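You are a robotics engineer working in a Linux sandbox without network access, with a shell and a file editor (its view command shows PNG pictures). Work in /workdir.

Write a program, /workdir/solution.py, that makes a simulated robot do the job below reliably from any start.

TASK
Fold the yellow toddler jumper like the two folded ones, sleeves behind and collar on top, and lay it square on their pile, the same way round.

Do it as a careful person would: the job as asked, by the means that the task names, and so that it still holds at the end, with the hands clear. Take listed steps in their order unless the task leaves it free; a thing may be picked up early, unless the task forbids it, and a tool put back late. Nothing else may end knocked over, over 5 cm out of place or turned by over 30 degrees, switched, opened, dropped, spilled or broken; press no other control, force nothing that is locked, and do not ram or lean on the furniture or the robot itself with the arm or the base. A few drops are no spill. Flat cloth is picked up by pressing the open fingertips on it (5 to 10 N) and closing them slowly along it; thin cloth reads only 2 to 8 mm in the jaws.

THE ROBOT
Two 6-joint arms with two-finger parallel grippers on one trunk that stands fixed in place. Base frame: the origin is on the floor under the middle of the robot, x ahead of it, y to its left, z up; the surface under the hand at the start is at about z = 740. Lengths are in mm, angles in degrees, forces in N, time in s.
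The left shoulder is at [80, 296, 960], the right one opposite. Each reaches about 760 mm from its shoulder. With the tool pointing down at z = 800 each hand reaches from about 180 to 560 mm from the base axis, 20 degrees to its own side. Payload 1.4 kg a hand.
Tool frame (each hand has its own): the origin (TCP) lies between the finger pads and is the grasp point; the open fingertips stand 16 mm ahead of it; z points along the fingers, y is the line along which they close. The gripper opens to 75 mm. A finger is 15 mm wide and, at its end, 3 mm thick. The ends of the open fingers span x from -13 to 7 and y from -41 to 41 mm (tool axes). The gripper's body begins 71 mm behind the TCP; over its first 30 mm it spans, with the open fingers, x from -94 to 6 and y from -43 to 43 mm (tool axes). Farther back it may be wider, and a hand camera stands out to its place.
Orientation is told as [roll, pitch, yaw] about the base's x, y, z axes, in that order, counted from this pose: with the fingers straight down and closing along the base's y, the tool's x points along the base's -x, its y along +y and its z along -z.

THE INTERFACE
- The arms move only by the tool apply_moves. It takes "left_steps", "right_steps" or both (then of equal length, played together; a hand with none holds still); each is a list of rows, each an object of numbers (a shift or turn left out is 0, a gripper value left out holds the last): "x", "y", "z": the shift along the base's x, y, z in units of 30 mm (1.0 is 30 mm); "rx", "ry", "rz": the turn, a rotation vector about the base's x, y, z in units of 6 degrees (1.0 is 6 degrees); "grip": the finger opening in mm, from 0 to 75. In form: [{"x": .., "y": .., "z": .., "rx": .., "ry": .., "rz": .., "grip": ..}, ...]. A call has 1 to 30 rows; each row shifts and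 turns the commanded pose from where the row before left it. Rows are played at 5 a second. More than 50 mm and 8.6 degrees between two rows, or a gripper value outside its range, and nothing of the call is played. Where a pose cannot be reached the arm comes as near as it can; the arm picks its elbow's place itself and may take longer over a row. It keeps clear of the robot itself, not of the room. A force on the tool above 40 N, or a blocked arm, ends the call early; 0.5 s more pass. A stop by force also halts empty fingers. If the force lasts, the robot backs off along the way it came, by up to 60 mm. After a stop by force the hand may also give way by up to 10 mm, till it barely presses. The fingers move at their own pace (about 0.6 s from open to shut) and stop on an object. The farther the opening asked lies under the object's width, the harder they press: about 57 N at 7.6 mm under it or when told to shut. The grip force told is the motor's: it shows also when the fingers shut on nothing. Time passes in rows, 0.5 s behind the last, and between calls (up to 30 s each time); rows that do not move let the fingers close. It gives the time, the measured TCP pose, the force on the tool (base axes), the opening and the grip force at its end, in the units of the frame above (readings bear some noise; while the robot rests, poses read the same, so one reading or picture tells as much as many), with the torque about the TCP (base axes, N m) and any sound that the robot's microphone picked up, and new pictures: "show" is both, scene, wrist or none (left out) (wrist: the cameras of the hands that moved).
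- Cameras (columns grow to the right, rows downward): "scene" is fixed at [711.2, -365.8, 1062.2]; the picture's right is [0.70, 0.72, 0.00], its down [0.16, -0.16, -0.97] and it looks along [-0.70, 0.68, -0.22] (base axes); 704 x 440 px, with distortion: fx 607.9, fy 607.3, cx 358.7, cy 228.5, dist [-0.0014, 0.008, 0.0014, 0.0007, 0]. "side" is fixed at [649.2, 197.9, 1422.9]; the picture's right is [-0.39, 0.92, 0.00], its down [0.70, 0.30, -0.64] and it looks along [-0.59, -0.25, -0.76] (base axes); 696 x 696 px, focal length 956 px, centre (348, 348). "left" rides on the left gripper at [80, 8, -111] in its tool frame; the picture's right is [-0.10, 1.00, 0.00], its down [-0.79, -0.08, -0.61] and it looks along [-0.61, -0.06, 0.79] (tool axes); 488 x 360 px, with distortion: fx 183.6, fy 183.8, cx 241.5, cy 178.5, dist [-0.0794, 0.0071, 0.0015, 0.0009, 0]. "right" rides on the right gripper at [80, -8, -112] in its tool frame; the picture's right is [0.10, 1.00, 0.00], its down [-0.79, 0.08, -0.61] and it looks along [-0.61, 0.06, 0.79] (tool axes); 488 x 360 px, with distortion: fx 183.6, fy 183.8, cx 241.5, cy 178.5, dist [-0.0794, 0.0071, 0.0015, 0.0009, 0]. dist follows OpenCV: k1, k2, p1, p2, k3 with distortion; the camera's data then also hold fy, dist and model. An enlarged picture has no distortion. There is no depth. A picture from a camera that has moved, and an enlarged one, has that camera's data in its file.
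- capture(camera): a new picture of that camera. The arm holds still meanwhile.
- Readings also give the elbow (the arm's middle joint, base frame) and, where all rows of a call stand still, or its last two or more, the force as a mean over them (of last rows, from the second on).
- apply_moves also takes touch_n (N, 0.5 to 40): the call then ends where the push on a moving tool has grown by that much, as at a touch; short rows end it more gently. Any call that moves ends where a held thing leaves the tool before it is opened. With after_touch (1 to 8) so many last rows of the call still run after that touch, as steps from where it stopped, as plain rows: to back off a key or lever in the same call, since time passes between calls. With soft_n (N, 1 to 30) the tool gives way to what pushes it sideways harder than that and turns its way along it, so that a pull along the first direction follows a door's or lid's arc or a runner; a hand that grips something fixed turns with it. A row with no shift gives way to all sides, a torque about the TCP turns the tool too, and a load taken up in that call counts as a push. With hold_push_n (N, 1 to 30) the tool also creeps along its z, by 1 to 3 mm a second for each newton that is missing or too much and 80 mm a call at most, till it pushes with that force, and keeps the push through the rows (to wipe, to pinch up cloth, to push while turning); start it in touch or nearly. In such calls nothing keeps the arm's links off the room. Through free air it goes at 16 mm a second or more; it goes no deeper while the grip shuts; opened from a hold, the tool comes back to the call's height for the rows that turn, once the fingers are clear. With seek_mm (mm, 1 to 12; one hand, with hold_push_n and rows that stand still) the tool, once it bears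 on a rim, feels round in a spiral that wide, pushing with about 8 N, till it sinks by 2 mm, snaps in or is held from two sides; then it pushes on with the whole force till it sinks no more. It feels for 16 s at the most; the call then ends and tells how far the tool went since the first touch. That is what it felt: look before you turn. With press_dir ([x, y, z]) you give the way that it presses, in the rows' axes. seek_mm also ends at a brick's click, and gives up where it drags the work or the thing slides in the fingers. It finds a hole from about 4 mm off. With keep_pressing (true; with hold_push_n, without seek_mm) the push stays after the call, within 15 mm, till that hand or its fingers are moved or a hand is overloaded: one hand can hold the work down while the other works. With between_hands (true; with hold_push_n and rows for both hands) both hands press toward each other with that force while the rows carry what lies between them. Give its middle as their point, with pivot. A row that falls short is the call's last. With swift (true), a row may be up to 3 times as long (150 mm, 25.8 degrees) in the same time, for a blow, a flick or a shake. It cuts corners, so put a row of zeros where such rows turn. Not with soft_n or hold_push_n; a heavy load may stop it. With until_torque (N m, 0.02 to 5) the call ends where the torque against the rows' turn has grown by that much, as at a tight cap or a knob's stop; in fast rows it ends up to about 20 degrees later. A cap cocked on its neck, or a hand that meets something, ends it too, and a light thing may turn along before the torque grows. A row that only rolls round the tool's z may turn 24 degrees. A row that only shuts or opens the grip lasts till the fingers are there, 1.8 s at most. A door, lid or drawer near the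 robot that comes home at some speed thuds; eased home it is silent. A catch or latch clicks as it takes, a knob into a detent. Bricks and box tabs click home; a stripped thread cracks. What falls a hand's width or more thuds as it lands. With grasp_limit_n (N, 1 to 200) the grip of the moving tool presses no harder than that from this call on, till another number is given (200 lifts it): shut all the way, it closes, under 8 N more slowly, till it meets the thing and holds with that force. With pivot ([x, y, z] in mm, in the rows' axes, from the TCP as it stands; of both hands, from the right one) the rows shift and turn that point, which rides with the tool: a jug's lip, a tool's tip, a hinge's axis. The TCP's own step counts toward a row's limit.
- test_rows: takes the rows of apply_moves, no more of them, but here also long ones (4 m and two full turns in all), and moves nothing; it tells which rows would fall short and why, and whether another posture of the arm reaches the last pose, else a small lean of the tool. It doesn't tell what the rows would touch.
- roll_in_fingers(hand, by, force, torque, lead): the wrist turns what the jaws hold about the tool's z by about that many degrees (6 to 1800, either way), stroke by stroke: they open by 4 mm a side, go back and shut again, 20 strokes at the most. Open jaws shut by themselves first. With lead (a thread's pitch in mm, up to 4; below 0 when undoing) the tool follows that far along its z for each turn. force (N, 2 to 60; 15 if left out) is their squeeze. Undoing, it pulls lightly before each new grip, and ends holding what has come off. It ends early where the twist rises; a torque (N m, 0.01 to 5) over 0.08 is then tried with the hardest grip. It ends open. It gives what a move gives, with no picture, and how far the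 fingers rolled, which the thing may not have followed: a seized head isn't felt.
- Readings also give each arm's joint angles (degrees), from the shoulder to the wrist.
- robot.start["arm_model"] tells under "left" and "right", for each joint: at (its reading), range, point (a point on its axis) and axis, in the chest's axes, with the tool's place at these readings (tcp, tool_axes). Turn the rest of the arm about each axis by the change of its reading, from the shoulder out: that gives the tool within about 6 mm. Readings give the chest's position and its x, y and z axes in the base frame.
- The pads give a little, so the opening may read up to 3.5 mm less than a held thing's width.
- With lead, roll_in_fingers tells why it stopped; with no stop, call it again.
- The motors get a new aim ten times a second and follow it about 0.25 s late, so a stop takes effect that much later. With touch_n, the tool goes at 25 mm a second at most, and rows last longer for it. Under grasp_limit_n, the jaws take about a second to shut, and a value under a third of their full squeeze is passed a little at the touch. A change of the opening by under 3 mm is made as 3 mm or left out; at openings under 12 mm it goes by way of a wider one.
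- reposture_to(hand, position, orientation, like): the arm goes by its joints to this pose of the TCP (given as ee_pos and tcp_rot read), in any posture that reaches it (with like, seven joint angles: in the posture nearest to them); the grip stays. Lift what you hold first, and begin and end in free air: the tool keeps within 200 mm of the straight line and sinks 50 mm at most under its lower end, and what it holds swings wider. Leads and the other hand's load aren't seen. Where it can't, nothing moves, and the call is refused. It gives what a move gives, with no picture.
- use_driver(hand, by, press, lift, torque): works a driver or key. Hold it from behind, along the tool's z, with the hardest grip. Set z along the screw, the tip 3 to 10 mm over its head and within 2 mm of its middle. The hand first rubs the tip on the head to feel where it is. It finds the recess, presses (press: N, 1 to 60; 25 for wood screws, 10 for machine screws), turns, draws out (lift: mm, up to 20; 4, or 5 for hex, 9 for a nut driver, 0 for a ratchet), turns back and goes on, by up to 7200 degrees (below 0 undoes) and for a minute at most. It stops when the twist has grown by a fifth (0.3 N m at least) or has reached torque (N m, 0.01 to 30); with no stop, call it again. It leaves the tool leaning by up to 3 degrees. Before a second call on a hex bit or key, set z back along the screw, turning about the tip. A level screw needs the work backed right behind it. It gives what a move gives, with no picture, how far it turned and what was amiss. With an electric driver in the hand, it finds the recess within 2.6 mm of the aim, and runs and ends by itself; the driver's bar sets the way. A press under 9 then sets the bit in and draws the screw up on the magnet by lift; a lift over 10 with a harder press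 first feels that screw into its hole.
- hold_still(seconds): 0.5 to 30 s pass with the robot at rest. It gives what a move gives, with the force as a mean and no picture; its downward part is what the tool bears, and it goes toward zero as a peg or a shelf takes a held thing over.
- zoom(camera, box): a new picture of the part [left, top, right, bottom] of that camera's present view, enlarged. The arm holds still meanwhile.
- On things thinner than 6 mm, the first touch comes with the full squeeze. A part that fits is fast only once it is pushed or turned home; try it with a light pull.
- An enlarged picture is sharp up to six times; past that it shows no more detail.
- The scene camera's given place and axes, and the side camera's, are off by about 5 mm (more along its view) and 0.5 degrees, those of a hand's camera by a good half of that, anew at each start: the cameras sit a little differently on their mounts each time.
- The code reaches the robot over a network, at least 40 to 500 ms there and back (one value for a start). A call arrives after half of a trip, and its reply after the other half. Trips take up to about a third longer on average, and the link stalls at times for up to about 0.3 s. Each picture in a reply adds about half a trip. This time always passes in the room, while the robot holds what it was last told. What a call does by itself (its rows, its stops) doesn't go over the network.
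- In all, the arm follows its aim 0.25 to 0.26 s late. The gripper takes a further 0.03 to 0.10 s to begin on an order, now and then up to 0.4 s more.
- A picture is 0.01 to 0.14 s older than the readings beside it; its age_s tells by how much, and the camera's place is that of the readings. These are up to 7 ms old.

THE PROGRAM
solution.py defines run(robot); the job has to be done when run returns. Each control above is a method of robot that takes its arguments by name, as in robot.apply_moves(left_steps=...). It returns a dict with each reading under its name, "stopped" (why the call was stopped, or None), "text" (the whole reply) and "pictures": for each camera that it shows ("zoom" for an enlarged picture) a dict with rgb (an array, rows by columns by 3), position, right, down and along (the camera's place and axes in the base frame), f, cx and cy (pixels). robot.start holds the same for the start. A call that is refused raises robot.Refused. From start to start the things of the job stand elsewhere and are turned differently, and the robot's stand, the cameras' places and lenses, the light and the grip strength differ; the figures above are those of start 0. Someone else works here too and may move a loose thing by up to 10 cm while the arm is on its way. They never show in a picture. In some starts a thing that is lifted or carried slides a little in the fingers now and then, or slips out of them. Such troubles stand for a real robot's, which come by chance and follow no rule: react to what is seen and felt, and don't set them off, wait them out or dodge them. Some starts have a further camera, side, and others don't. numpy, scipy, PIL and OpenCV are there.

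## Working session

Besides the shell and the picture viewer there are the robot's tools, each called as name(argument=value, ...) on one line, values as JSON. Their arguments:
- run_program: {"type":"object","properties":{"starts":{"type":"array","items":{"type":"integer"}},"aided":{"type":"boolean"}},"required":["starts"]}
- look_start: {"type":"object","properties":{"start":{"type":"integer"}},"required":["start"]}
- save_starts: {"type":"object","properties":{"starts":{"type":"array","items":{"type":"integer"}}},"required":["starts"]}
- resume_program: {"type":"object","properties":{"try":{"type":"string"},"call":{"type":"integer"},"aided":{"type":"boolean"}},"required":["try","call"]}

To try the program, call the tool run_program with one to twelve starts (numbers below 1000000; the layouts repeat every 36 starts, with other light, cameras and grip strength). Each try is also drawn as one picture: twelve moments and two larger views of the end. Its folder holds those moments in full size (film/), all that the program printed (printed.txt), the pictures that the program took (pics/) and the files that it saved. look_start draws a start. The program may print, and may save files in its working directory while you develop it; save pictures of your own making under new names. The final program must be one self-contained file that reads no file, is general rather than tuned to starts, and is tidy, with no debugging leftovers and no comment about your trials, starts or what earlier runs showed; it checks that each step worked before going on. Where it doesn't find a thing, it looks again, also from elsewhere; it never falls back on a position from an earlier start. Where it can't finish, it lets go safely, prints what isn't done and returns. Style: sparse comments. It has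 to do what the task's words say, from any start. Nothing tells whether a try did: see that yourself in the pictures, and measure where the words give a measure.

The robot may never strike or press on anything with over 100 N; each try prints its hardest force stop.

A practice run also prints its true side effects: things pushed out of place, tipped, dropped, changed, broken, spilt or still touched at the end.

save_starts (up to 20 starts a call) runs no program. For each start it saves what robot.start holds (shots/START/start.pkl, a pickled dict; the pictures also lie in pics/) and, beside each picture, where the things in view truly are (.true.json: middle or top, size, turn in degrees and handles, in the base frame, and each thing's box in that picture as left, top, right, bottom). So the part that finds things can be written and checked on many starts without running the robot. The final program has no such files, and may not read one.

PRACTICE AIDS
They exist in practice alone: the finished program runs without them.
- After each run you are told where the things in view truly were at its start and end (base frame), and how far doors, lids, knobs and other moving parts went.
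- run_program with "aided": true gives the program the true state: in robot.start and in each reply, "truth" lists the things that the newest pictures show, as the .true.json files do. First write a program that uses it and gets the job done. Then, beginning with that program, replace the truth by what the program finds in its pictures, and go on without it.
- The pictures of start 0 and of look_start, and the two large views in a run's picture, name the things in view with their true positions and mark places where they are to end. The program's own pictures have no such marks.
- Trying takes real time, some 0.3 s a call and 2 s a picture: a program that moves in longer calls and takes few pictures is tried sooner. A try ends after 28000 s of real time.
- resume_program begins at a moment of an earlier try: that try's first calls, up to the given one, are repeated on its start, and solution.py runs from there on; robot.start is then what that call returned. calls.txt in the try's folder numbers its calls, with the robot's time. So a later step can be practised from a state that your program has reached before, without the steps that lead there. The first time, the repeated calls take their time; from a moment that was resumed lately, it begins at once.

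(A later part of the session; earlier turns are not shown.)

```bash
cd /workdir/dev && cat core_eye.py core_rig.py devwrap.py vary.py
```

```text
TABLE = 740.0
CELL = 2.0
GRID = np.stack(np.meshgrid(np.arange(90, 820, CELL), np.arange(-820, 600, CELL), indexing='ij'), -1)
GRIPPER = np.array([(245, 141), (230, 141), (179, 224), (177, 245), (122, 259), (122, 312), (162, 337), (162, 360),
                    (323, 360), (338, 300), (338, 237), (303, 237), (295, 214)])    # in the right hand's picture
# Half the outline of the spread jumper: distance from the collar's top, distance from the middle line.
OUTLINE = np.array([(7, 0), (3, 26), (-5, 49), (8, 64), (21, 98), (40, 146), (50, 168), (65, 194), (87, 225),
                    (103, 245), (148, 288), (196, 334), (254, 385), (290, 354), (257, 297), (200, 211), (162, 152),
                    (248, 152), (309, 141), (333, 136), (373, 132), (373, 0)], float)
RIM = np.vstack([np.linspace(a, b, int(np.linalg.norm(b - a)), endpoint=False) for a, b in zip(OUTLINE, OUTLINE[1:])])
RIM_OUT = np.gradient(RIM, axis=0)[:, ::-1] * (-1, 1)
RIM_OUT /= np.linalg.norm(RIM_OUT, axis=1)[:, None]
RIM_TREE = cKDTree(RIM)
ERROR_SIZES = np.r_[np.radians([1, 2.5, 3, 4, 3, 3]), [3] * 3, np.radians([0.35] * 3)]
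CAMERA_SAG = np.r_[np.zeros(8), -2, 0, np.radians(-0.5), 0]


class Lie:
    """A frame on the table: s runs along the heading, w across it to the robot's left."""

    def __init__(self, x, y, heading):
        self.numbers, self.origin = vec(x, y, heading), vec(x, y)
        c, s = np.cos(np.radians(heading)), np.sin(np.radians(heading))
        self.axes = np.array([(c, s), np.sign(c) * vec(-s, c)])
        self.heading, self.yaw = heading, (heading + 90) % 180 - 90
        self.lean = -np.r_[self.axes[1], 0]    # turning about this takes a hand's body toward the robot

    def at(self, s, w, height=0.0):
        return np.r_[self.origin + vec(s, w) @ self.axes, TABLE + height]

    def own(self, points):
        return (points[..., :2] - self.origin) @ self.axes.T

    def beyond(self, points):
        """How far points lie outside the outline of a jumper spread out in this frame."""
        own = self.own(points)
        own[..., 1] = abs(own[..., 1])
        distance, i = RIM_TREE.query(own)
        across = ((own - RIM[i]) * RIM_OUT[i]).sum(-1)
        return np.where(distance < 3, across, distance * np.sign(across))


class View:
    """A hand camera's picture, sorted into the yellow jumper, the pink pile and the rest."""

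    def __init__(self, state, hand, arm, white):
        picture = state['pictures'][hand]
        self.arm, self.place = arm, np.array(picture['position'], float)
        u, _, v = np.linalg.svd(np.c_[picture['right'], picture['down'], picture['along']])
        self.axes = u @ v
        self.lens = np.array([[picture['f'], 0, picture['cx']], [0, picture['fy'], picture['cy']], [0, 0, 1]])
        self.dist = np.array(picture['dist'], float)
        _, self.tool, points, axes = arm.forward(np.radians(state[hand + '_joint angles'])[arm.JOINTS])
        self.shifts, self.turns = np.cross(axes, self.place - points).T, axes.T

        rgb = cv2.GaussianBlur(picture['rgb'].astype(np.float32), (0, 0), 0.9)
        corners = GRIPPER if hand == 'right' else GRIPPER * (-1, 1) + (478, 0)
        free = cv2.fillPoly(np.ones(rgb.shape[:2], np.uint8), [corners.astype(np.int32)], 0) > 0
        if hand not in white:
            colours = rgb[free]
            blue = colours[:, 2] / (colours.sum(1) + 30)
            white[hand] = np.median(colours[blue >= np.median(blue)], axis=0)
        r, g, b = np.moveaxis(rgb / white[hand], -1, 0)
        warm = 0.6 * r + 0.4 * g
        yellow = (warm - b) / (warm + b + 0.08) > 0.19
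        pink = ((r - g) / (r + g + 0.08) > 0.06) & ~ndimage.binary_dilation(yellow, iterations=2)
        self.tints = {'jumper': warm - b, 'pile': r - g}
        self.masks = {'jumper': self.solid(yellow & free), 'pile': self.solid(pink & free)}
        self.known = free & (self.masks['jumper'] | self.masks['pile'] | (warm > 0.42))
        self.clear = ndimage.binary_erosion(free & (self.known | ndimage.binary_dilation(yellow | pink, iterations=3)), iterations=5)

    @staticmethod
    def solid(mask):
        """The mask without specks and without the holes that a print leaves."""
        for value, size in ((True, 150), (False, 2500)):
            labels, _ = ndimage.label(mask == value)
            mask = mask ^ ((labels > 0) & (np.bincount(labels.ravel())[labels] < size))
        return mask

    def camera(self, errors):
        place = self.place + self.shifts @ errors[:6] + self.tool @ errors[6:9]
        return place, expm(self.turns @ errors[:6] + self.tool @ errors[9:]) @ self.axes

    def edge_rays(self, kind):
        """Rays, in the camera's axes, through the places where the thing's tint has faded by half."""
        mask = self.masks[kind]
        pixels = np.argwhere(mask & ~ndimage.binary_erosion(mask) & self.clear)[::4]
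        if not len(pixels):
            return np.zeros((0, 3))
        slope = np.dstack(np.gradient(ndimage.gaussian_filter(mask.astype(float), 2)))[tuple(pixels.T)]
        out = -slope / (np.linalg.norm(slope, axis=1, keepdims=True) + 1e-9)
        across = pixels[:, None] + np.linspace(-3, 5, 17)[:, None] * out[:, None]
        tint = ndimage.map_coordinates(self.tints[kind], across.T, order=1, mode='nearest')
        inner, outer = tint[:2].mean(0), tint[-2:].mean(0)
        share = np.clip((tint - outer) / np.maximum(inner - outer, 1e-3), 0, 1).mean(0)
        pixels = pixels + (8.5 * share - 3.25)[:, None] * out
        flat = cv2.undistortPointsIter(pixels[:, None, ::-1].copy(), self.lens, self.dist, None, None, (3, 30, 1e-6))[:, 0]
        rays = np.c_[flat, np.ones(len(flat))]
        return rays[(rays @ self.axes[2]) / np.linalg.norm(rays, axis=1) < -0.45]

    def on_plane(self, rays, height, errors):
        place, axes = self.camera(errors)
        rays = rays @ axes.T
        return (place + rays * (TABLE + height - place[2]) / rays[:, 2:])[:, :2]

    def sample(self, image, z):
        """The image as seen on the grid at this height, and how steeply each cell is seen."""
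        place, axes = self.camera(self.arm.errors)
        rays = np.dstack([GRID - place[:2], np.full(GRID.shape[:2], z - place[2])])
        local = rays @ axes
        flat = local[..., :2] / np.maximum(local[..., 2:], 1)
        r2 = (flat ** 2).sum(-1, keepdims=True)
        pixels = flat * (1 + self.dist[0] * r2 + self.dist[1] * r2 ** 2) * np.diag(self.lens)[:2] + self.lens[:2, 2]
        seen = cv2.remap(image.astype(np.float32), pixels.astype(np.float32), None, cv2.INTER_LINEAR)
        return seen, (r2[..., 0] < 4) * -rays[..., 2] / np.linalg.norm(rays, axis=-1)


def top_view(views, kind, height):
    """The cells of the grid that the thing covers, each judged mostly by the views from right above it."""
    votes = np.zeros(GRID.shape[:2] + (2,))
    for view in views:
        seen, steep = view.sample(np.dstack([view.masks[kind], view.known]), TABLE + height)
        votes += seen * (steep > 0.3)[..., None] * steep[..., None] ** 10
    labels, count = ndimage.label(ndimage.binary_opening(votes[..., 0] > 0.5 * votes[..., 1] + 1e-9))
    if not count:
        return labels > 0
    return ndimage.binary_fill_holes(labels == 1 + np.bincount(labels.ravel())[1:].argmax())


def rim_of(mask):
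    return GRID[mask & ~ndimage.binary_erosion(mask)]


def softened(misses, scale):
    return np.sign(misses) * np.sqrt(np.log1p((misses / scale) ** 2))


def fit_lie(points, lie, scales=(25, 8, 3)):
    for scale in scales:
        lie = Lie(*least_squares(lambda p: softened(Lie(*p).beyond(points), scale), lie.numbers,
                                 x_scale=(1, 1, 0.3), max_nfev=25).x)
    return lie


def calibrate(views, lie, arms):
    """Finds the arms' and cameras' errors from views of the spread jumper, whose outline is known."""
    rays = [view.edge_rays('jumper') for view in views]
    errors_of = lambda p: dict(zip(arms, p[3:].reshape(len(arms), -1) * ERROR_SIZES + CAMERA_SAG))

    def misses(p):
        errors = errors_of(p)
        return Lie(*p[:3]).beyond(np.vstack([v.on_plane(r, 4, errors[v.arm]) for v, r in zip(views, rays)]))

    def cost(p, scale):
        tips = [arm.forward(arm.q0 + errors[:6])[0] - arm.tip0 for arm, errors in errors_of(p).items()]
        return np.r_[0.5 * softened(misses(p), scale), p[3:], np.ravel(tips) / 4]

    p = np.r_[lie.numbers, np.zeros(12 * len(arms))]
    for scale in (25, 10, 4, 2):
        p = least_squares(cost, p, args=(scale,), max_nfev=10).x
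    for arm, errors in errors_of(p).items():
        arm.errors = errors
    return Lie(*p[:3]), np.median(abs(misses(p)))


def edge_points(views, kind='jumper', height=4):
    return np.vstack([view.on_plane(view.edge_rays(kind), height, view.arm.errors) for view in views])


class Stopped(Failed):
    pass


class Dropped(Stopped):
    pass


def between(a, b, k):
    return a[0] + k * (b[0] - a[0]), expm(k * logm(b[1] @ a[1].T)) @ a[1]


def apart(a, b, step, degrees):
    return max(np.linalg.norm(b[0] - a[0]) / step, np.degrees(np.linalg.norm(logm(b[1] @ a[1].T))) / degrees)


def tcp(pose):
    return pose[0] - pose[1] @ TIP, pose[1]


class Rig:
    """Turns fingertip paths into rows and keeps track of what has been commanded."""

    def __init__(self, robot):
        self.robot, self.state, self.white = robot, robot.start, {}
        chest = np.array(robot.start['chest position'], float)
        self.arms = {h: Arm(robot.start['arm_model'][h], chest) for h in SIDE}
        self.aim, self.sent = {}, {}
        self.resync(SIDE)

    def reading(self, hand):
        R = rpy(*self.state[hand + '_tcp_rot'])
        return np.array(self.state[hand + '_ee_pos'], float) + R @ TIP, R

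    def pose(self, hand):
        read = self.reading(hand)
        return between(self.arms[hand].asked(*read), read, 2)

    def resync(self, hands):
        for h in hands:
            self.aim[h], self.sent[h] = self.pose(h), self.reading(h)

    def holds(self, hand):
        return 0.8 < self.state[hand + '_grip_width'] < 20

    def play(self, frames, show=False):
        """Plays frames of ({hand: pose}, opening or None), a row each unless that is too long."""
        rows = {h: [] for h in frames[0][0]}
        for poses, grip in frames:
            asked = {h: self.arms[h].asked(*poses[h]) for h in rows}
            count = int(max(apart(tcp(self.sent[h]), tcp(asked[h]), 48, 8.4) for h in rows)) + 1
            for h in rows:
                (p, R), (p1, R1) = tcp(self.sent[h]), tcp(asked[h])
                step = np.r_[(p1 - p) / 30, np.degrees(logm(R1 @ R.T)) / 6] / count
                row = dict(zip(('x', 'y', 'z', 'rx', 'ry', 'rz'), map(float, step)))
                rows[h] += [row if grip is None else dict(row, grip=float(grip))] * count
                self.aim[h], self.sent[h] = poses[h], asked[h]
        total = len(next(iter(rows.values())))
        for i in range(0, total, 30):
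            options = {h + '_steps': r[i:i + 30] for h, r in rows.items()}
            if show and i + 30 >= total:
                options['show'] = 'wrist'
            self.state = self.robot.apply_moves(**options)
            if self.state['stopped'] or 'out of reach' in self.state['text']:
                self.resync(rows)
                why = self.state['stopped'] or 'out of reach'
                raise (Dropped if 'left the tool' in why else Stopped)(why)

    def move(self, *stations, step=45, grip=None, show=False, lean=None):
        """Leads the hands through stations of {hand: pose}, leaning them where the reach needs it."""
        frames, last = [], self.aim
        for poses in stations:
            count = int(max(apart(last[h], poses[h], step, 7.5) for h in poses)) + 1
            for i in range(1, count + 1):
                frame = {h: between(last[h], poses[h], i / count) for h in poses}
                frames.append(({h: (p, self.arms[h].leaned(p, R, lean)) for h, (p, R) in frame.items()}, grip))
            last = poses
        self.play(frames, show)

    def look(self, *stations, grip=0, lean=None):
        views = []
        for poses in stations:
            with suppress(Stopped):
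                self.move(poses, grip=grip, show=True, lean=lean)
                views += [View(self.state, h, self.arms[h], self.white) for h in poses]
        return views

    def pinch(self, spots, opening, force, lean):
        """Presses the open fingertips on the cloth at {hand: pose}, closes them slowly and lifts a little."""
        def frame(lift, share, sway=0):
            poses = {}
            for h, (p, R) in spots.items():
                lowest = min((R @ vec(x, 0, 0))[2] for x in (-6, 8))
                poses[h] = self.arms[h].pressing(p + (lift - lowest) * Z + sway * R[:, 1], R, -share * force * Z)
            return poses
        self.move(raised(spots, 30), grip=opening, lean=lean)
        self.play([(frame(*a), opening) for a in ((15, 0), (8, 0), (3, 0), (0, 0.25), (0, 0.6), (0, 1))])
        with suppress(Dropped):
            self.play([(frame(0, 1, (-1) ** i), w) for i, w in enumerate([*np.linspace(opening, 13, 6)[1:], 0, 0, 0, 0])])
        with suppress(Dropped):
            self.play([(frame(*a), 0) for a in ((0, 0.5), (0, 0), (8, 0), (18, 0))])
        return all(self.holds(h) for h in spots)

    def let_go(self, hands, opening, away):
        """Opens the fingers and draws back; the y of away counts toward each hand's own side."""
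        self.play([({h: self.aim[h] for h in hands}, opening)] * 2)
        self.move({h: (self.aim[h][0] + away * (1, SIDE[h], 1), self.aim[h][1]) for h in hands}, step=30)


def raised(poses, height):
    return {h: (p + height * Z, R) for h, (p, R) in poses.items()}


def pair(frame, s, w, height, pitch=0, yaw=0, tilt=0):
    """Mirrored poses of both hands; yaw takes their cameras outward, tilt takes their bodies away from the robot."""
    return {h: (frame.at(s, g * w, height), turn(Z, frame.yaw) @ turn(Y, tilt) @ rpy(0, pitch, -g * yaw))
            for h, g in SIDE.items()}


import pickle, time, sys, traceback
SHOT_TAGS = ('lay_on_pile',)
WATCH = True
class Proxy:
    """Development only: records every call."""
    def __init__(s, robot):
        s.r, s.start, s.log, s.Refused = robot, robot.start, [], getattr(robot, 'Refused', Exception)
        s.f = open('log.txt', 'w'); s.t0 = time.time(); s.rig = None; s.notes = []
    def say(s, *a):
        print(*a, file=s.f, flush=True)
    def where(s):
        f, names = sys._getframe(), []
        while f:
            if isinstance(f.f_locals.get('self'), Rig) and f.f_code.co_name[0] != '<': names.append(f.f_code.co_name)
            f = f.f_back
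        return [n for n in names[::-1] if n not in ('do', 'play', 'move', 'attempt', 'lead', 'refit')] or ['do']
    def __getattr__(s, name):
        def call(**kw):
            path = s.where(); tag = '/'.join(path)
            if hasattr(s.r, 'fake'): s.r.path = path
            res = getattr(s.r, name)(**kw)
            s.log.append((tag, dict(res, job=dict(errors={h: a.errors.copy() for h, a in s.rig.arms.items()}, white=dict(s.rig.white), aim=dict(s.rig.aim), sent=dict(s.rig.sent))), {h: a.errors.copy() for h, a in s.rig.arms.items()}))
            s.say('#%d' % len(s.log), tag, name, 't=%s' % res.get('clock'), 'real %.0f' % (time.time() - s.t0), res.get('stopped') or '')
            if tag.endswith(('check_pile/look', 'survey/look')):
                for t in res.get('truth') or []:
                    if t['name'].startswith('yellow'): s.say('TRUTH', {k: t.get(k) for k in ('centre', 'corners', 'top_z', 'neck', 'lies_open')})
            if name == 'apply_moves':
                for h in SIDE:
                    if h + '_steps' in kw:
                        R = rpy(*res[h + '_tcp_rot']); p = np.array(res[h + '_ee_pos']) + R @ TIP
                        s.say('   ', h[0], len(kw[h + '_steps']), 'tip', p.round(1), res[h + '_tcp_rot'], 'err', (p - s.rig.sent[h][0]).round(1), 'F', res[h + '_ft_force'], 'w', res[h + '_grip_width'], res[h + '_grasp_force'])
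                for l in res['text'].split('\n'):
                    if not l.startswith(('clock', 'left_', 'right_', 'chest', 'left joints', 'right joints', 'stopped', 'stops so far')): s.say('    |', l[:300])
                rows = kw.get('left_steps') or kw.get('right_steps')
                if path[-1] in SHOT_TAGS and 'grip' not in rows[0] and len(rows) > 3:
                    for cam in ('scene', 'side'):
                        try: s.capture(camera=cam)
                        except s.Refused: pass
                if WATCH and path[-1] == 'turn_in' and not hasattr(s.r, 'fake'):
                    h = 'left' if 'left_steps' in kw else 'right'; o = 'left' if h == 'right' else 'right'
                    pic = [r for t, r, e in s.log if o in r.get('pictures', {})][-1]['pictures'][o]
                    d = s.rig.lie.at(200, SIDE[h] * 85, 20) - pic['position']; z = d @ pic['along']
                    u, v = pic['cx'] + pic['f'] * (d @ pic['right']) / z, pic['cy'] + pic['f'] * (d @ pic['down']) / z
                    u, v = np.clip(u, 110, 377), np.clip(v, 85, 274)
                    try: s.zoom(camera=o, box=[int(u - 110), int(v - 85), int(u + 110), int(v + 85)])
                    except s.Refused as e: s.say('refused', e)
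            return res
        return call
    def save(s):
        pickle.dump((s.start, s.log), open('log.pkl', 'wb'))

def note(*a):
    PROXY.say('NOTE', *a)

SCENES = [[711, -366, 1062], [642, -620, 1166], [608, -524, 1111], [142, -741, 1112], [494, -621, 1182], [115, -643, 1067], [-109, -534, 1092], [719, -826, 1125], [384, -579, 1184], [41, -667, 1175], [154, -673, 1063], [551, -481, 1088], [687, -478, 1086], [463, -688, 1037], [-75, -1009, 1226], [298, -719, 1091], [764, 475, 1090], [732, 392, 1181], [-43, -678, 1039], [801, -473, 1170], [-16, -846, 1263], [794, 468, 1098], [762, 362, 1145], [410, -720, 1056], [204, -632, 1103], [35, -686, 1169], [202, -637, 1162], [-261, 385, 1167], [740, -450, 1052], [713, -528, 1061], [710, -488, 1026], [-132, -865, 1094], [337, -627, 1102], [248, -1030, 1124], [130, -706, 1064], [-43, -619, 1129]]
RESUME = []
def run(robot):
    global PROXY
    PROXY = robot = Proxy(robot)
    saved = [d for d in RESUME if abs(d['clock'] - robot.start['clock']) < 0.05]
    if saved:
        d = saved[0]
        robot.start = dict(robot.start, arm_model=d['model'], **{'chest position': d['chest']})
        job = robot.rig = Job(robot)
        for h in SIDE:
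            job.arms[h].errors = np.array(d['errors'][h]); job.white[h] = np.array(d['white'][h], np.float32)
            job.aim[h], job.sent[h] = tuple(map(np.array, d['aim'][h])), tuple(map(np.array, d['sent'][h]))
        work = lambda: experiment(job, d)
    else:
        job = robot.rig = Job(robot)
        x = np.array(robot.start['pictures']['scene']['position'])
        vary(int(np.argmin(np.linalg.norm(np.array(SCENES) - x, axis=1))))
        work = job.do
    try:
        work()
    except Exception as e:
        tb = traceback.extract_tb(e.__traceback__)
        note('FAILED', repr(e)[:150], [(t.name, t.lineno) for t in tb[1:]])
        print('FAILED', len(robot.log), repr(e)[:90], [t.name for t in tb[2:]])
    finally:
        robot.save()

def noted(d, word):
    import re
    line = [n for n in d['notes'] if n.startswith('NOTE ' + word)][-1]
    v = [float(x) for x in re.findall(r'-?\d+\.?\d*', line)]
    box = Box.__new__(Box); box.middle, box.yaw, box.length, box.width = vec(*v[:2]), *v[2:5]
    box.frame = Lie(*Lie(*v[:3]).at(-box.length / 2, 0)[:2], box.yaw)
    return box

def vary(start):
    if start is None: return
    k = start % 12
    SIDES.update(((dict(), dict(bite=19, opening=26, last=-5), dict(roll=5))[k % 3]))
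    CARRY.update((dict(), dict(bite=27, opening=50), dict(end=45, drop=10, held=-80), dict(skew=33, force=4, tilt=15))[k % 4])
    note('variant', SIDES, CARRY)
```

```bash
cd /workdir && for s in 12 13 14 15 16 17 18 19 20 21 22 23; do echo "== $s"; grep "NOTE" runs/025_start$s/log.txt | grep -v "moved?\|pinch 0\|variant" | cut -c1-200; done; cat dev/look.py dev/tv.py dev/crop.py
```

```text
== 12
NOTE jumper [647.2  62.7 181.1] miss 1.9 18 [array([-0.2,  0.7, -1.1,  2.8,  2.3, -0.8]), array([ 0.8, -3.2,  5.1, -7.8, -2.2, -0.1])]
NOTE body [634.4  62.8 181.4 357. ] miss 1.5 4.2
NOTE STOP stopped in row 28 (right hand): the arm was blocked; the commanded pose is now the measured one
NOTE body [314.9 -27.5   4.3 265.1] miss 4.3 15.0
NOTE widths [[190, 189, 168, 157, 134, 0, 0], [168, 182, 164, 143, 46, 0, 0]]
NOTE turn in left [178. 163. 173.  11.]
NOTE STOP the jumper has moved
NOTE widths [[188, 187, 166, 157, 132, 0, 0], [160, 184, 160, 139, 0, 0, 0]]
NOTE turn in left [178. 163. 173.  11.]
NOTE turn in right [ 90. 186.  90.  -3.]
NOTE widths [[156, 142, 94, 88, 80, 0, 0], [78, 90, 105, 109, 39, 0, 0]]
NOTE strip middle [438.  -4.] yaw -16.2 size 256 x 216 out 17 first 34 hem 260
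NOTE pile middle [ 417. -431.] yaw 2.4 size 169 x 167 out 4
NOTE packet middle [510. -37.] yaw -35.8 size 121 x 257 out 31
NOTE STOP out of reach
NOTE on pile middle [500. -79.] yaw -23.6 size 122 x 224 out 31 off [ 83. 352.]
== 13
NOTE jumper [596.5 -45.6 180.9] miss 0.7 18 [array([-0.6,  0.7, -1.1,  2.8, -0.3,  1.6]), array([ 1. ,  0.4, -0.6,  0.6,  0.6, -3.6])]
NOTE body [587.3 -45.6 180.6 361.1] miss 1.1 2.8
NOTE body [246.9 -32.8  10.9 360.9] miss 1.1 2.2
NOTE widths [[160, 173, 198, 195, 173, 153, 122], [154, 170, 183, 189, 172, 153, 140]]
NOTE turn in left [178. 203. 173.  -8.]
NOTE turn in right [178. 188. 173.  -4.]
NOTE widths [[99, 92, 95, 96, 100, 104, 104], [89, 89, 85, 84, 91, 92, 93]]
NOTE turn in left [ 60. 107.  60.  76.]
NOTE widths [[87, 89, 93, 96, 101, 102, 103], [89, 89, 87, 85, 93, 94, 93]]
NOTE strip middle [421.   4.] yaw 11.2 size 358 x 187 out 8 first 20 hem 357
NOTE pinch 1 [0.0, 4.1]
NOTE pinch 2 [0.0, 4.1]
NOTE STOP the fingers closed on nothing
NOTE strip middle [394.  -8.] yaw 8.0 size 342 x 197 out 12 first 22 hem 342
NOTE pinch 1 [0.0, 4.3]
NOTE pinch 2 [3.4, 4.8]
NOTE pile middle [ 353. -552.] yaw 1.4 size 170 x 170 out 3
NOTE packet middle [517.   6.] yaw 13.4 size 179 x 206 out 21
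NOTE clamp 3.9 [431.  26. 725.]
NOTE on pile middle [ 375. -511.] yaw 8.6 size 190 x 145 out 49 off [22. 40.]
== 14
NOTE jumper [549.8 -68.7 177.5] miss 1.2 18 [array([ 1.8,  0. , -0.6, -2.3, -0.8,  0.8]), array([-2.4,  2.1, -2.5,  5. , -1.2,  0.1])]
NOTE body [537.7 -62.5 178.3 358.8] miss 1.0 6.1
NOTE body [241.1 -40.6  12.7 347.6] miss 1.2 3.1
NOTE widths [[158, 174, 190, 190, 168, 153, 119], [159, 182, 194, 201, 196, 180, 129]]
NOTE turn in left [178. 196. 173.   1.]
NOTE turn in right [178. 199. 173.  -0.]
NOTE widths [[102, 92, 88, 92, 96, 97, 98], [89, 99, 99, 138, 118, 109, 108]]
NOTE turn in right [210. 140. 210.  43.]
NOTE widths [[103, 94, 88, 93, 96, 99, 98], [91, 99, 102, 107, 110, 111, 110]]
NOTE strip middle [412.  -8.] yaw 9.9 size 346 x 196 out 16 first 15 hem 346
NOTE STOP the jumper has moved
NOTE strip middle [411.  -8.] yaw 10.2 size 338 x 200 out 15 first 13 hem 339
NOTE STOP the jumper has moved
NOTE strip middle [408.  -6.] yaw 12.4 size 333 x 205 out 10 first 13 hem 334
NOTE pile middle [ 276. -562.] yaw -1.8 size 170 x 170 out 3
NOTE packet middle [509.   5.] yaw 14.3 size 171 x 233 out 11
NOTE STOP the jumper has moved
NOTE on pile middle [459. -72.] yaw 11.1 size 146 x 239 out 19 off [183. 490.]
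== 15
NOTE jumper [656.4 -86.2 181.8] miss 0.8 18 [array([-0.9,  0.2, -0.5,  1.5,  1. ,  1.2]), array([ 1.5,  0.2, -0.9, -2. ,  0.6, -2.5])]
NOTE body [646.9 -87.2 181.8 361.8] miss 1.0 3.0
NOTE body [243.3 -45.7  10.5 361.8] miss 1.0 2.3
NOTE widths [[150, 167, 182, 183, 158, 140, 132], [157, 171, 189, 186, 155, 135, 122]]
NOTE turn in left [178. 188. 173.   3.]
NOTE turn in right [178. 192. 173.   2.]
NOTE widths [[96, 94, 89, 90, 94, 92, 89], [90, 86, 83, 84, 90, 93, 98]]
NOTE strip middle [420. -11.] yaw 9.6 size 357 x 180 out 9 first 14 hem 357
NOTE pile middle [ 418. -598.] yaw 2.5 size 171 x 171 out 4
NOTE packet middle [532.   6.] yaw 7.1 size 182 x 195 out 11
NOTE clamp 8.7 [456.  36. 726.]
NOTE on pile middle [ 415. -525.] yaw 8.6 size 182 x 208 out 42 off [-3. 73.]
== 16
NOTE jumper [590.4  49.8 179.6] miss 0.9 18 [array([ 0.7,  0.3, -0.2,  1.9,  1.4, -0.5]), array([ 0.3,  1. , -1.4,  3.9,  0.6,  0. ])]
NOTE body [581.8  49.7 179.6 360.9] miss 1.0 2.4
NOTE body [235.1 -45.9  13.6 364.3] miss 1.0 2.3
NOTE widths [[159, 172, 186, 178, 162, 150, 132], [151, 170, 194, 202, 187, 175, 166]]
NOTE turn in left [178. 185. 173.  -3.]
NOTE turn in right [178. 203. 173.  -8.]
NOTE widths [[114, 147, 141, 110, 102, 100, 104], [95, 95, 91, 90, 93, 94, 93]]
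NOTE turn in left [100. 148. 100.  35.]
NOTE widths [[93, 98, 106, 107, 103, 100, 103], [96, 94, 91, 90, 93, 94, 91]]
NOTE strip middle [412.   2.] yaw 14.2 size 360 x 196 out 10 first 16 hem 360
NOTE pinch 1 [2.1, 3.1]
NOTE pile middle [ 337. -455.] yaw 0.5 size 170 x 171 out 3
NOTE packet middle [533.  31.] yaw 17.6 size 194 x 203 out 13
NOTE clamp 7.0 [446.  46. 723.]
NOTE on pile middle [ 350. -411.] yaw 5.1 size 203 x 140 out 76 off [13. 44.]
== 17
NOTE jumper [5.992e+02 5.000e-01 1.800e+02] miss 0.7 18 [array([ 0.2,  0.3, -0.4,  0.7,  0.4,  1.7]), array([-0.3, -0. , -0.2,  0.3, -1.5, -3.4])]
NOTE body [586.6   2.3 180.2 360.1] miss 1.0 2.2
NOTE body [241.2 -45.8  12.2 354.8] miss 1.5 3.7
NOTE widths [[155, 175, 187, 199, 190, 175, 166], [157, 178, 199, 203, 183, 170, 129]]
NOTE turn in left [178. 193. 173.   2.]
NOTE turn in right [178. 204. 173.  -1.]
NOTE widths [[102, 92, 85, 94, 143, 95, 93], [85, 85, 85, 86, 122, 94, 95]]
NOTE turn in left [250. 145. 250.  38.]
NOTE turn in right [260. 123. 260.  60.]
NOTE widths [[101, 91, 89, 97, 98, 96, 93], [86, 88, 89, 89, 90, 92, 92]]
NOTE strip middle [415.  -4.] yaw 11.2 size 351 x 186 out 7 first 18 hem 351
NOTE pile middle [ 347. -502.] yaw 0.5 size 170 x 170 out 3
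NOTE packet middle [526.  15.] yaw 13.8 size 174 x 201 out 13
NOTE STOP the jumper has moved
NOTE on pile middle [478. -56.] yaw 12.9 size 140 x 208 out 20 off [131. 445.]
== 18
NOTE jumper [ 548.1 -114.3  178.2] miss 0.9 18 [array([ 2.4, -0.4,  0.5, -3.7,  1.2,  0.8]), array([-2.2,  0.7, -0.3,  1.8, -1.7, -2.9])]
NOTE body [ 536.6 -108.7  178.9  355.1] miss 0.9 2.7
NOTE body [230.4 -55.7  13.1 363.8] miss 1.0 2.7
NOTE widths [[161, 186, 205, 202, 182, 165, 125], [142, 166, 184, 195, 175, 164, 155]]
NOTE turn in left [178. 208. 173.  -3.]
NOTE FAILED Failed('a place is out of reach') [('do', 713), ('attempt', 519), ('sides_in', 613), ('turn_in', 601), ('move', 367), ('leaned', 105)]
== 19
NOTE jumper [662.9 -40.4 180.8] miss 0.8 18 [array([-1. , -0.1, -0.2, -1.4,  0.2,  1.8]), array([ 0.1,  0.3, -1.2, -2.6, -1.9,  0.3])]
NOTE body [651.4 -39.7 181.  360.2] miss 1.0 3.5
NOTE body [242.2 -41.3  11.4 363.5] miss 1.0 2.3
NOTE widths [[155, 180, 198, 209, 197, 176, 163], [163, 183, 201, 204, 170, 145, 122]]
NOTE turn in left [178. 204. 173.  -8.]
NOTE turn in right [178. 207. 173. -10.]
NOTE widths [[96, 96, 98, 102, 103, 107, 110], [97, 93, 87, 89, 90, 96, 92]]
NOTE turn in left [340. 110. 340.  73.]
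NOTE widths [[96, 98, 100, 100, 102, 100, 96], [96, 93, 90, 91, 92, 94, 91]]
NOTE strip middle [421.  -2.] yaw 11.6 size 359 x 192 out 10 first 14 hem 360
NOTE pinch 1 [3.8, 3.8]
NOTE pile middle [ 417. -545.] yaw 1.7 size 169 x 170 out 3
NOTE packet middle [542.  27.] yaw 12.9 size 193 x 213 out 15
NOTE STOP the jumper has moved
NOTE on pile middle [506. -72.] yaw 17.1 size 169 x 149 out 24 off [ 89. 473.]
== 20
NOTE jumper [544.4  45.2 179.5] miss 0.8 18 [array([ 1.6,  0.8, -0.9,  1.2,  2.1,  0.4]), array([ 0.1,  0.8, -0.9,  2.4,  1. , -2.8])]
NOTE body [534.   45.5 179.6 359.4] miss 1.1 5.8
NOTE body [246.4 -43.5  13.2 356.9] miss 1.3 3.0
NOTE widths [[148, 165, 174, 183, 170, 149, 139], [153, 160, 186, 176, 154, 146, 130]]
NOTE turn in left [178. 178. 173.   6.]
NOTE turn in right [178. 185. 173.   4.]
NOTE widths [[92, 86, 82, 83, 85, 91, 88], [104, 92, 88, 89, 92, 96, 100]]
NOTE turn in right [ 60. 111.  60.  72.]
NOTE widths [[89, 87, 82, 82, 84, 91, 88], [94, 88, 89, 89, 91, 94, 98]]
NOTE strip middle [421.  -5.] yaw 12.4 size 352 x 176 out 11 first 16 hem 352
NOTE pile middle [ 293. -458.] yaw 0.2 size 170 x 170 out 4
NOTE packet middle [534.  20.] yaw 17.5 size 176 x 195 out 11
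NOTE clamp 8.4 [456.  37. 723.]
NOTE STOP out of reach
NOTE on pile middle [ 290. -445.] yaw -2.9 size 174 x 193 out 12 off [-2. 13.]
== 21
NOTE jumper [645.3  55.4 180.6] miss 0.9 18 [array([-0.3,  0.1, -0.3,  1.9,  0.7,  1.7]), array([ 1.1, -0.7,  0.5, -0.6,  0.7, -2.2])]
NOTE body [634.4  54.9 180.6 361.4] miss 0.8 2.4
NOTE body [247.5 -35.7   9.9 362.1] miss 1.0 2.2
NOTE widths [[160, 182, 202, 211, 186, 163, 126], [152, 169, 183, 192, 175, 161, 151]]
NOTE turn in left [178. 209. 173.  -3.]
NOTE turn in right [178. 189. 173.   3.]
NOTE widths [[95, 97, 97, 99, 101, 103, 105], [92, 90, 88, 86, 105, 104, 93]]
NOTE turn in left [340. 106. 340.  77.]
NOTE turn in right [280. 115. 280.  68.]
NOTE widths [[101, 97, 102, 101, 102, 102, 101], [93, 90, 80, 75, 57, 51, 43]]
NOTE strip middle [427.   6.] yaw 11.6 size 357 x 182 out 10 first 16 hem 356
NOTE pinch 1 [2.5, 2.5]
NOTE pile middle [ 401. -448.] yaw 1.3 size 170 x 171 out 3
NOTE packet middle [548.  36.] yaw 9.9 size 191 x 197 out 13
NOTE clamp 6.4 [457.  57. 721.]
NOTE on pile middle [ 423. -413.] yaw 9.1 size 233 x 154 out 10 off [21. 35.]
== 22
NOTE jumper [598.6 -44.3 180.7] miss 0.7 18 [array([-1. ,  0.6, -0.5,  1.8, -1.3, -1.4]), array([ 0.6,  0.1, -0.4,  0. , -0.2,  1.3])]
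NOTE body [588.8 -44.9 180.4 360.1] miss 1.1 2.8
NOTE body [238.1 -45.6  11.2 364.2] miss 0.7 2.1
NOTE widths [[153, 166, 186, 177, 163, 151, 132], [152, 162, 171, 167, 153, 147, 121]]
NOTE turn in left [178. 186. 173.  -3.]
NOTE turn in right [178. 173. 173.   1.]
NOTE widths [[112, 101, 98, 99, 96, 96, 99], [81, 81, 80, 80, 109, 87, 92]]
NOTE turn in left [ 70. 118.  70.  65.]
NOTE turn in right [260. 109. 260.  74.]
NOTE widths [[89, 94, 97, 99, 99, 101, 105], [86, 85, 77, 73, 72, 60, 63]]
NOTE strip middle [415.  -0.] yaw 14.8 size 359 x 171 out 10 first 18 hem 359
NOTE pinch 1 [1.8, 3.9]
NOTE pile middle [ 351. -549.] yaw 1.3 size 169 x 170 out 3
NOTE packet middle [528.  28.] yaw 18.6 size 176 x 196 out 11
NOTE STOP the jumper has moved
NOTE on pile middle [478. -55.] yaw 12.1 size 143 x 178 out 16 off [127. 494.]
== 23
NOTE jumper [547.  -63.5 178.1] miss 0.9 18 [array([ 2.1,  0. , -0.6, -1.5, -0.1, -2.3]), array([-2.3,  1.8, -1.6,  3.6, -2.9, -4.8])]
NOTE body [536.2 -59.  178.6 359.3] miss 1.1 3.6
NOTE body [244.7 -37.1  12.9 359.1] miss 1.1 2.8
NOTE widths [[148, 163, 174, 183, 162, 148, 120], [159, 168, 196, 187, 166, 154, 126]]
NOTE turn in left [178. 180. 173.   5.]
NOTE turn in right [178. 197. 173.   0.]
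NOTE widths [[100, 92, 90, 89, 96, 102, 93], [98, 96, 89, 91, 93, 93, 97]]
NOTE strip middle [420.   2.] yaw 13.2 size 357 x 186 out 11 first 17 hem 357
NOTE pile middle [ 283. -563.] yaw -1.0 size 169 x 169 out 3
NOTE packet middle [535.  30.] yaw 14.9 size 182 x 201 out 7
NOTE clamp 7.3 [456.  52. 727.]
NOTE on pile middle [ 294. -539.] yaw 12.9 size 180 x 179 out 10 off [11. 24.]
import sys
from sheet import *
def get(run,tag,cams):
    return [(i,cam,r['pictures'][cam]) for i,(t,r,c) in enumerate(load(run)[1],1) if t==tag for cam in cams if cam in r.get('pictures',{})]
if __name__=='__main__':
    n,starts,tags,cams,H=sys.argv[1],sys.argv[2].split(','),sys.argv[3].split(','),sys.argv[4].split(','),int(sys.argv[5])
    ims=[]
    for s in starts:
        log=load(f'{n}_start{s}')[1]
        for i,(t,r,c) in enumerate(log,1):
            if t in tags:
                for cam in cams:
                    if cam in r.get('pictures',{}):
                        a=bright(r['pictures'][cam]['rgb'],150)
                        if cam in('left','right'): a=a[::-1,::-1]
                        ims.append(label(fit(a,H),f'{s} #{i} {t} {cam[:2]}'))
    tile(ims,int(sys.argv[6]) if len(sys.argv)>6 else 1960)
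"""tv.py RUN starts tag[:index] halfwidth scale [height] -> calibrated ortho mosaics of runs of consecutive look calls"""
import sys,pickle,glob
from sheet import tile,label,load,bright,fit
exec(open('core_arm.py').read()+open('core_eye.py').read())
def groups(run):
    st,log=load(run); out=[]; prev=None
    for i,(t,r,e) in enumerate(log,1):
        if t.endswith('look') and r.get('pictures'):
            if prev!=(t,i-1): out.append((t,i,[]))
            out[-1][2].append((r,e)); prev=(t,i)
    return st,out
def ortho(st,items,height,half,scale,xr=(170,690),yc=None,overlay=True):
    arms={h:Arm(st['arm_model'][h],np.array(st['chest position'])) for h in SIDE}; white={}; views=[]
    acc=np.zeros(GRID.shape[:2]+(3,)); best=np.zeros(GRID.shape[:2])
    for r,e in items:
        for h in SIDE:
            if h in r['pictures']:
                arms[h].errors=e[h]; v=View(r,h,arms[h],white); views.append((v,r['pictures'][h]['rgb']/white[h]*190))
    m=top_view([v for v,_ in views],'jumper',height)
    P=GRID[m] if m.any() else GRID.reshape(-1,2)
    yc=(P[:,1].min()+P[:,1].max())/2 if yc is None else yc
    if xr is None: c=(P[:,0].min()+P[:,0].max())/2; xr=(c-half,c+half)
    xs=np.arange(xr[1],xr[0],-scale); ys=np.arange(yc+half,yc-half,-scale)
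    G=globals()['GRID']; globals()['GRID']=np.stack(np.meshgrid(xs,ys,indexing='ij'),-1)
    acc=np.zeros(GRID.shape[:2]+(3,)); best=np.zeros(GRID.shape[:2])
    for v,rgb in views:
        seen,steep=v.sample(np.dstack([rgb,v.known|ndimage.binary_closing(v.known,iterations=4)]),TABLE+height); w=(seen[...,3]>0.99)*steep
        k=w>best; acc[k]=seen[...,:3][k]; best=np.maximum(best,w)
    globals()['GRID']=G
    a=np.clip(acc,0,255).astype(np.uint8)
    for x in range(100,900,100):
        i=int((xr[1]-x)/scale); cv2.line(a,(0,i),(12,i),(0,90,255),1); cv2.putText(a,str(x),(14,i+4),0,0.4,(0,90,255),1)
    for y in range(-900,900,100):
        j=int((yc+half-y)/scale); cv2.line(a,(j,0),(j,12),(0,90,255),1); cv2.putText(a,str(y),(j+2,22),0,0.4,(0,90,255),1)
    if overlay:
        for x,y in rim_of(m)[::3]: cv2.circle(a,(int((yc+half-y)/scale),int((xr[1]-x)/scale)),0,(255,0,0),-1)
    return a
if __name__=='__main__':
    n,starts,tags=sys.argv[1],sys.argv[2].split(','),sys.argv[3].split(',')
    half,scale=float(sys.argv[4]),float(sys.argv[5]); height=float(sys.argv[6]) if len(sys.argv)>6 else 5
    ims=[]
    for s in starts:
        st,gs=groups(f'{n}_start{s}')
        for tag in tags:
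            tag,_,k=tag.partition(':'); sel=[g for g in gs if tag in g[0]]
            if k: sel=sel[int(k):][:1]
            for t,i,items in sel:
                small=any(w in t for w in('packet','pile'))
                ims.append(label(ortho(st,items,68 if 'check_pile' in t else 18 if 'packet' in t else height,half,scale,None if small else (170,690)),f'{s} #{i} {t.split("/")[0]}'))
    tile(ims,1990)
"""crop.py RUN H i:cam:l,t,r,b ..."""
import sys
from sheet import *
st,log=load(sys.argv[1]); ims=[]
for a in sys.argv[3:]:
    i,cam,box=a.split(':'); box=[int(v) for v in box.split(',')]
    a=bright(log[int(i)-1][1]['pictures'][cam]['rgb'],150)[box[1]:box[3],box[0]:box[2]]
    if cam in('right','left'): a=a[::-1,::-1]
    ims.append(label(fit(a,int(sys.argv[2])),f'#{i}'))
tile(ims,1990)
```

```bash
cd /workdir/dev && python3 look.py 025 13,15,16,21,23,20 lay_on_pile scene 220 1990; grep -A12 "NOTE packet" ../runs/025_start15/log.txt | cut -c1-220; grep -A30 "NOTE clamp" ../runs/025_start15/log.txt | cut -c1-250
```

```text
NOTE packet middle [532.   6.] yaw 7.1 size 182 x 195 out 11
#75 lay_on_pile apply_moves t=166.6 real 909 
    l 14 tip [333.9 278.3 909. ] [-0.8, -1.0, -12.0] err [-0.3  0.5  1.1] F [0.2, 0.0, 0.6] w 56.1 0.0
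    r 14 tip [443.5  32.6 839.2] [32.5, 29.0, -68.6] err [-2.2 -0.3  0.7] F [-0.9, -1.1, 1.1] w 55.8 0.1
#76 lay_on_pile/unmoved/look apply_moves t=168.0 real 911 
    l 3 tip [333.9 278.  909. ] [-0.8, -1.0, -12.1] err [-0.3  0.1  1.1] F [-0.3, 0.1, 0.3] w 56.1 0.0
    r 3 tip [442.9  32.2 788.5] [33.6, 29.0, -68.3] err [ 0.2 -0.2  2.8] F [-0.1, -0.3, 0.0] w 55.8 0.0
NOTE moved? 46 [ 3.5  4.5 40.3]
#77 lay_on_pile apply_moves t=170.8 real 932 
    r 9 tip [440.1  32.  744.7] [13.2, 31.8, -79.0] err [12.1 13.9 28.3] F [-1.0, -0.9, 5.3] w 55.8 0.0
#78 lay_on_pile apply_moves t=173.6 real 981 
    r 10 tip [462.8  36.3 750.2] [12.2, 32.4, -79.2] err [ 8.  14.9 28. ] F [-1.4, -1.2, 6.0] w 8.7 53.9
NOTE clamp 8.7 [456.  36. 726.]
NOTE clamp 8.7 [456.  36. 726.]
#79 lay_on_pile apply_moves t=177.0 real 1043 
    r 13 tip [514.9  38.8 952.7] [37.2, 23.2, -69.4] err [ -5.8  -2.4 -13.3] F [-0.2, -1.1, -2.2] w 8.1 52.8
#80 lay_on_pile capture t=None real 1047 
#81 lay_on_pile capture t=None real 1053 
#82 lay_on_pile apply_moves t=182.9 real 1120 
    r 21 tip [ 521.4 -546.8  963. ] [54.5, 21.4, -68.3] err [-3.7  0.7 -6.2] F [-1.8, 4.0, -0.9] w 8.1 51.2
#83 lay_on_pile capture t=None real 1125 
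#84 lay_on_pile capture t=None real 1131 
#85 lay_on_pile apply_moves t=186.7 real 1169 
    r 11 tip [ 424.9 -546.8  888.4] [42.6, 26.4, -71.8] err [-0.7  0.4 -3.1] F [0.6, -0.1, -0.8] w 8.1 51.5
#86 lay_on_pile capture t=None real 1173 
#87 lay_on_pile capture t=None real 1178 
#88 lay_on_pile apply_moves t=190.4 real 1216 
    r 11 tip [ 336.5 -548.6  818.4] [35.3, 31.5, -72.9] err [ 5.4 -0.7  7.4] F [0.4, 0.6, 1.4] w 8.1 51.7
#89 lay_on_pile capture t=None real 1222 
#90 lay_on_pile capture t=None real 1227 
#91 lay_on_pile apply_moves t=192.8 real 1246 
    r 4 tip [ 305.8 -547.6  824.9] [33.9, 32.4, -73.7] err [ 0.2  0.6 -1.4] F [1.3, -0.2, -0.3] w 60.3 0.2
#92 lay_on_pile apply_moves t=194.4 real 1249 
    r 4 tip [ 303.3 -547.3  868.5] [35.3, 32.0, -72.6] err [-2.5  1.2 -2.6] F [-0.9, 1.6, 0.0] w 60.3 0.0
#93 lay_on_pile capture t=None real 1250 
#94 lay_on_pile capture t=None real 1252 
#95 check_pile/look apply_moves t=198.7 real 1256 
TRUTH {'centre': [417.0, -554.0, 797.0], 'corners': [[333.0, -619.0, 801.0], [503.0, -670.0, 790.0], [499.0, -384.0, 748.0], [309.0, -516.0, 804.0]], 'top_z': 833.0, 'neck': [497.0, -569.0, 794.0], 'lies_open': 0.27}
    r 14 tip [ 389.9 -576.4  985.4] [-5.9, -9.2, -4.0] err [-2.   0.5 -1. ] F [2.4, -0.6, 1.0] w 75.0 0.0
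#96 check_pile/look apply_moves t=200.3 real 1258 
TRUTH {'centre': [417.0, -554.0, 797.0], 'corners': [[333.0, -619.0, 801.0], [503.0, -670.0, 790.0], [499.0, -384.0, 748.0], [309.0, -516.0, 804.0]], 'top_z': 833.0, 'neck': [497.0, -569.0, 794.0], 'lies_open': 0.27}
    r 4 tip [ 488.3 -581.   939.3] [-2.9, -19.2, -23.1] err [-3.7 -0.5  3.8] F [-3.5, 1.4, -1.3] w 75.0 0.1
NOTE on pile middle [ 415. -525.] yaw 8.6 size 182 x 208 out 42 off [-3. 73.]
```

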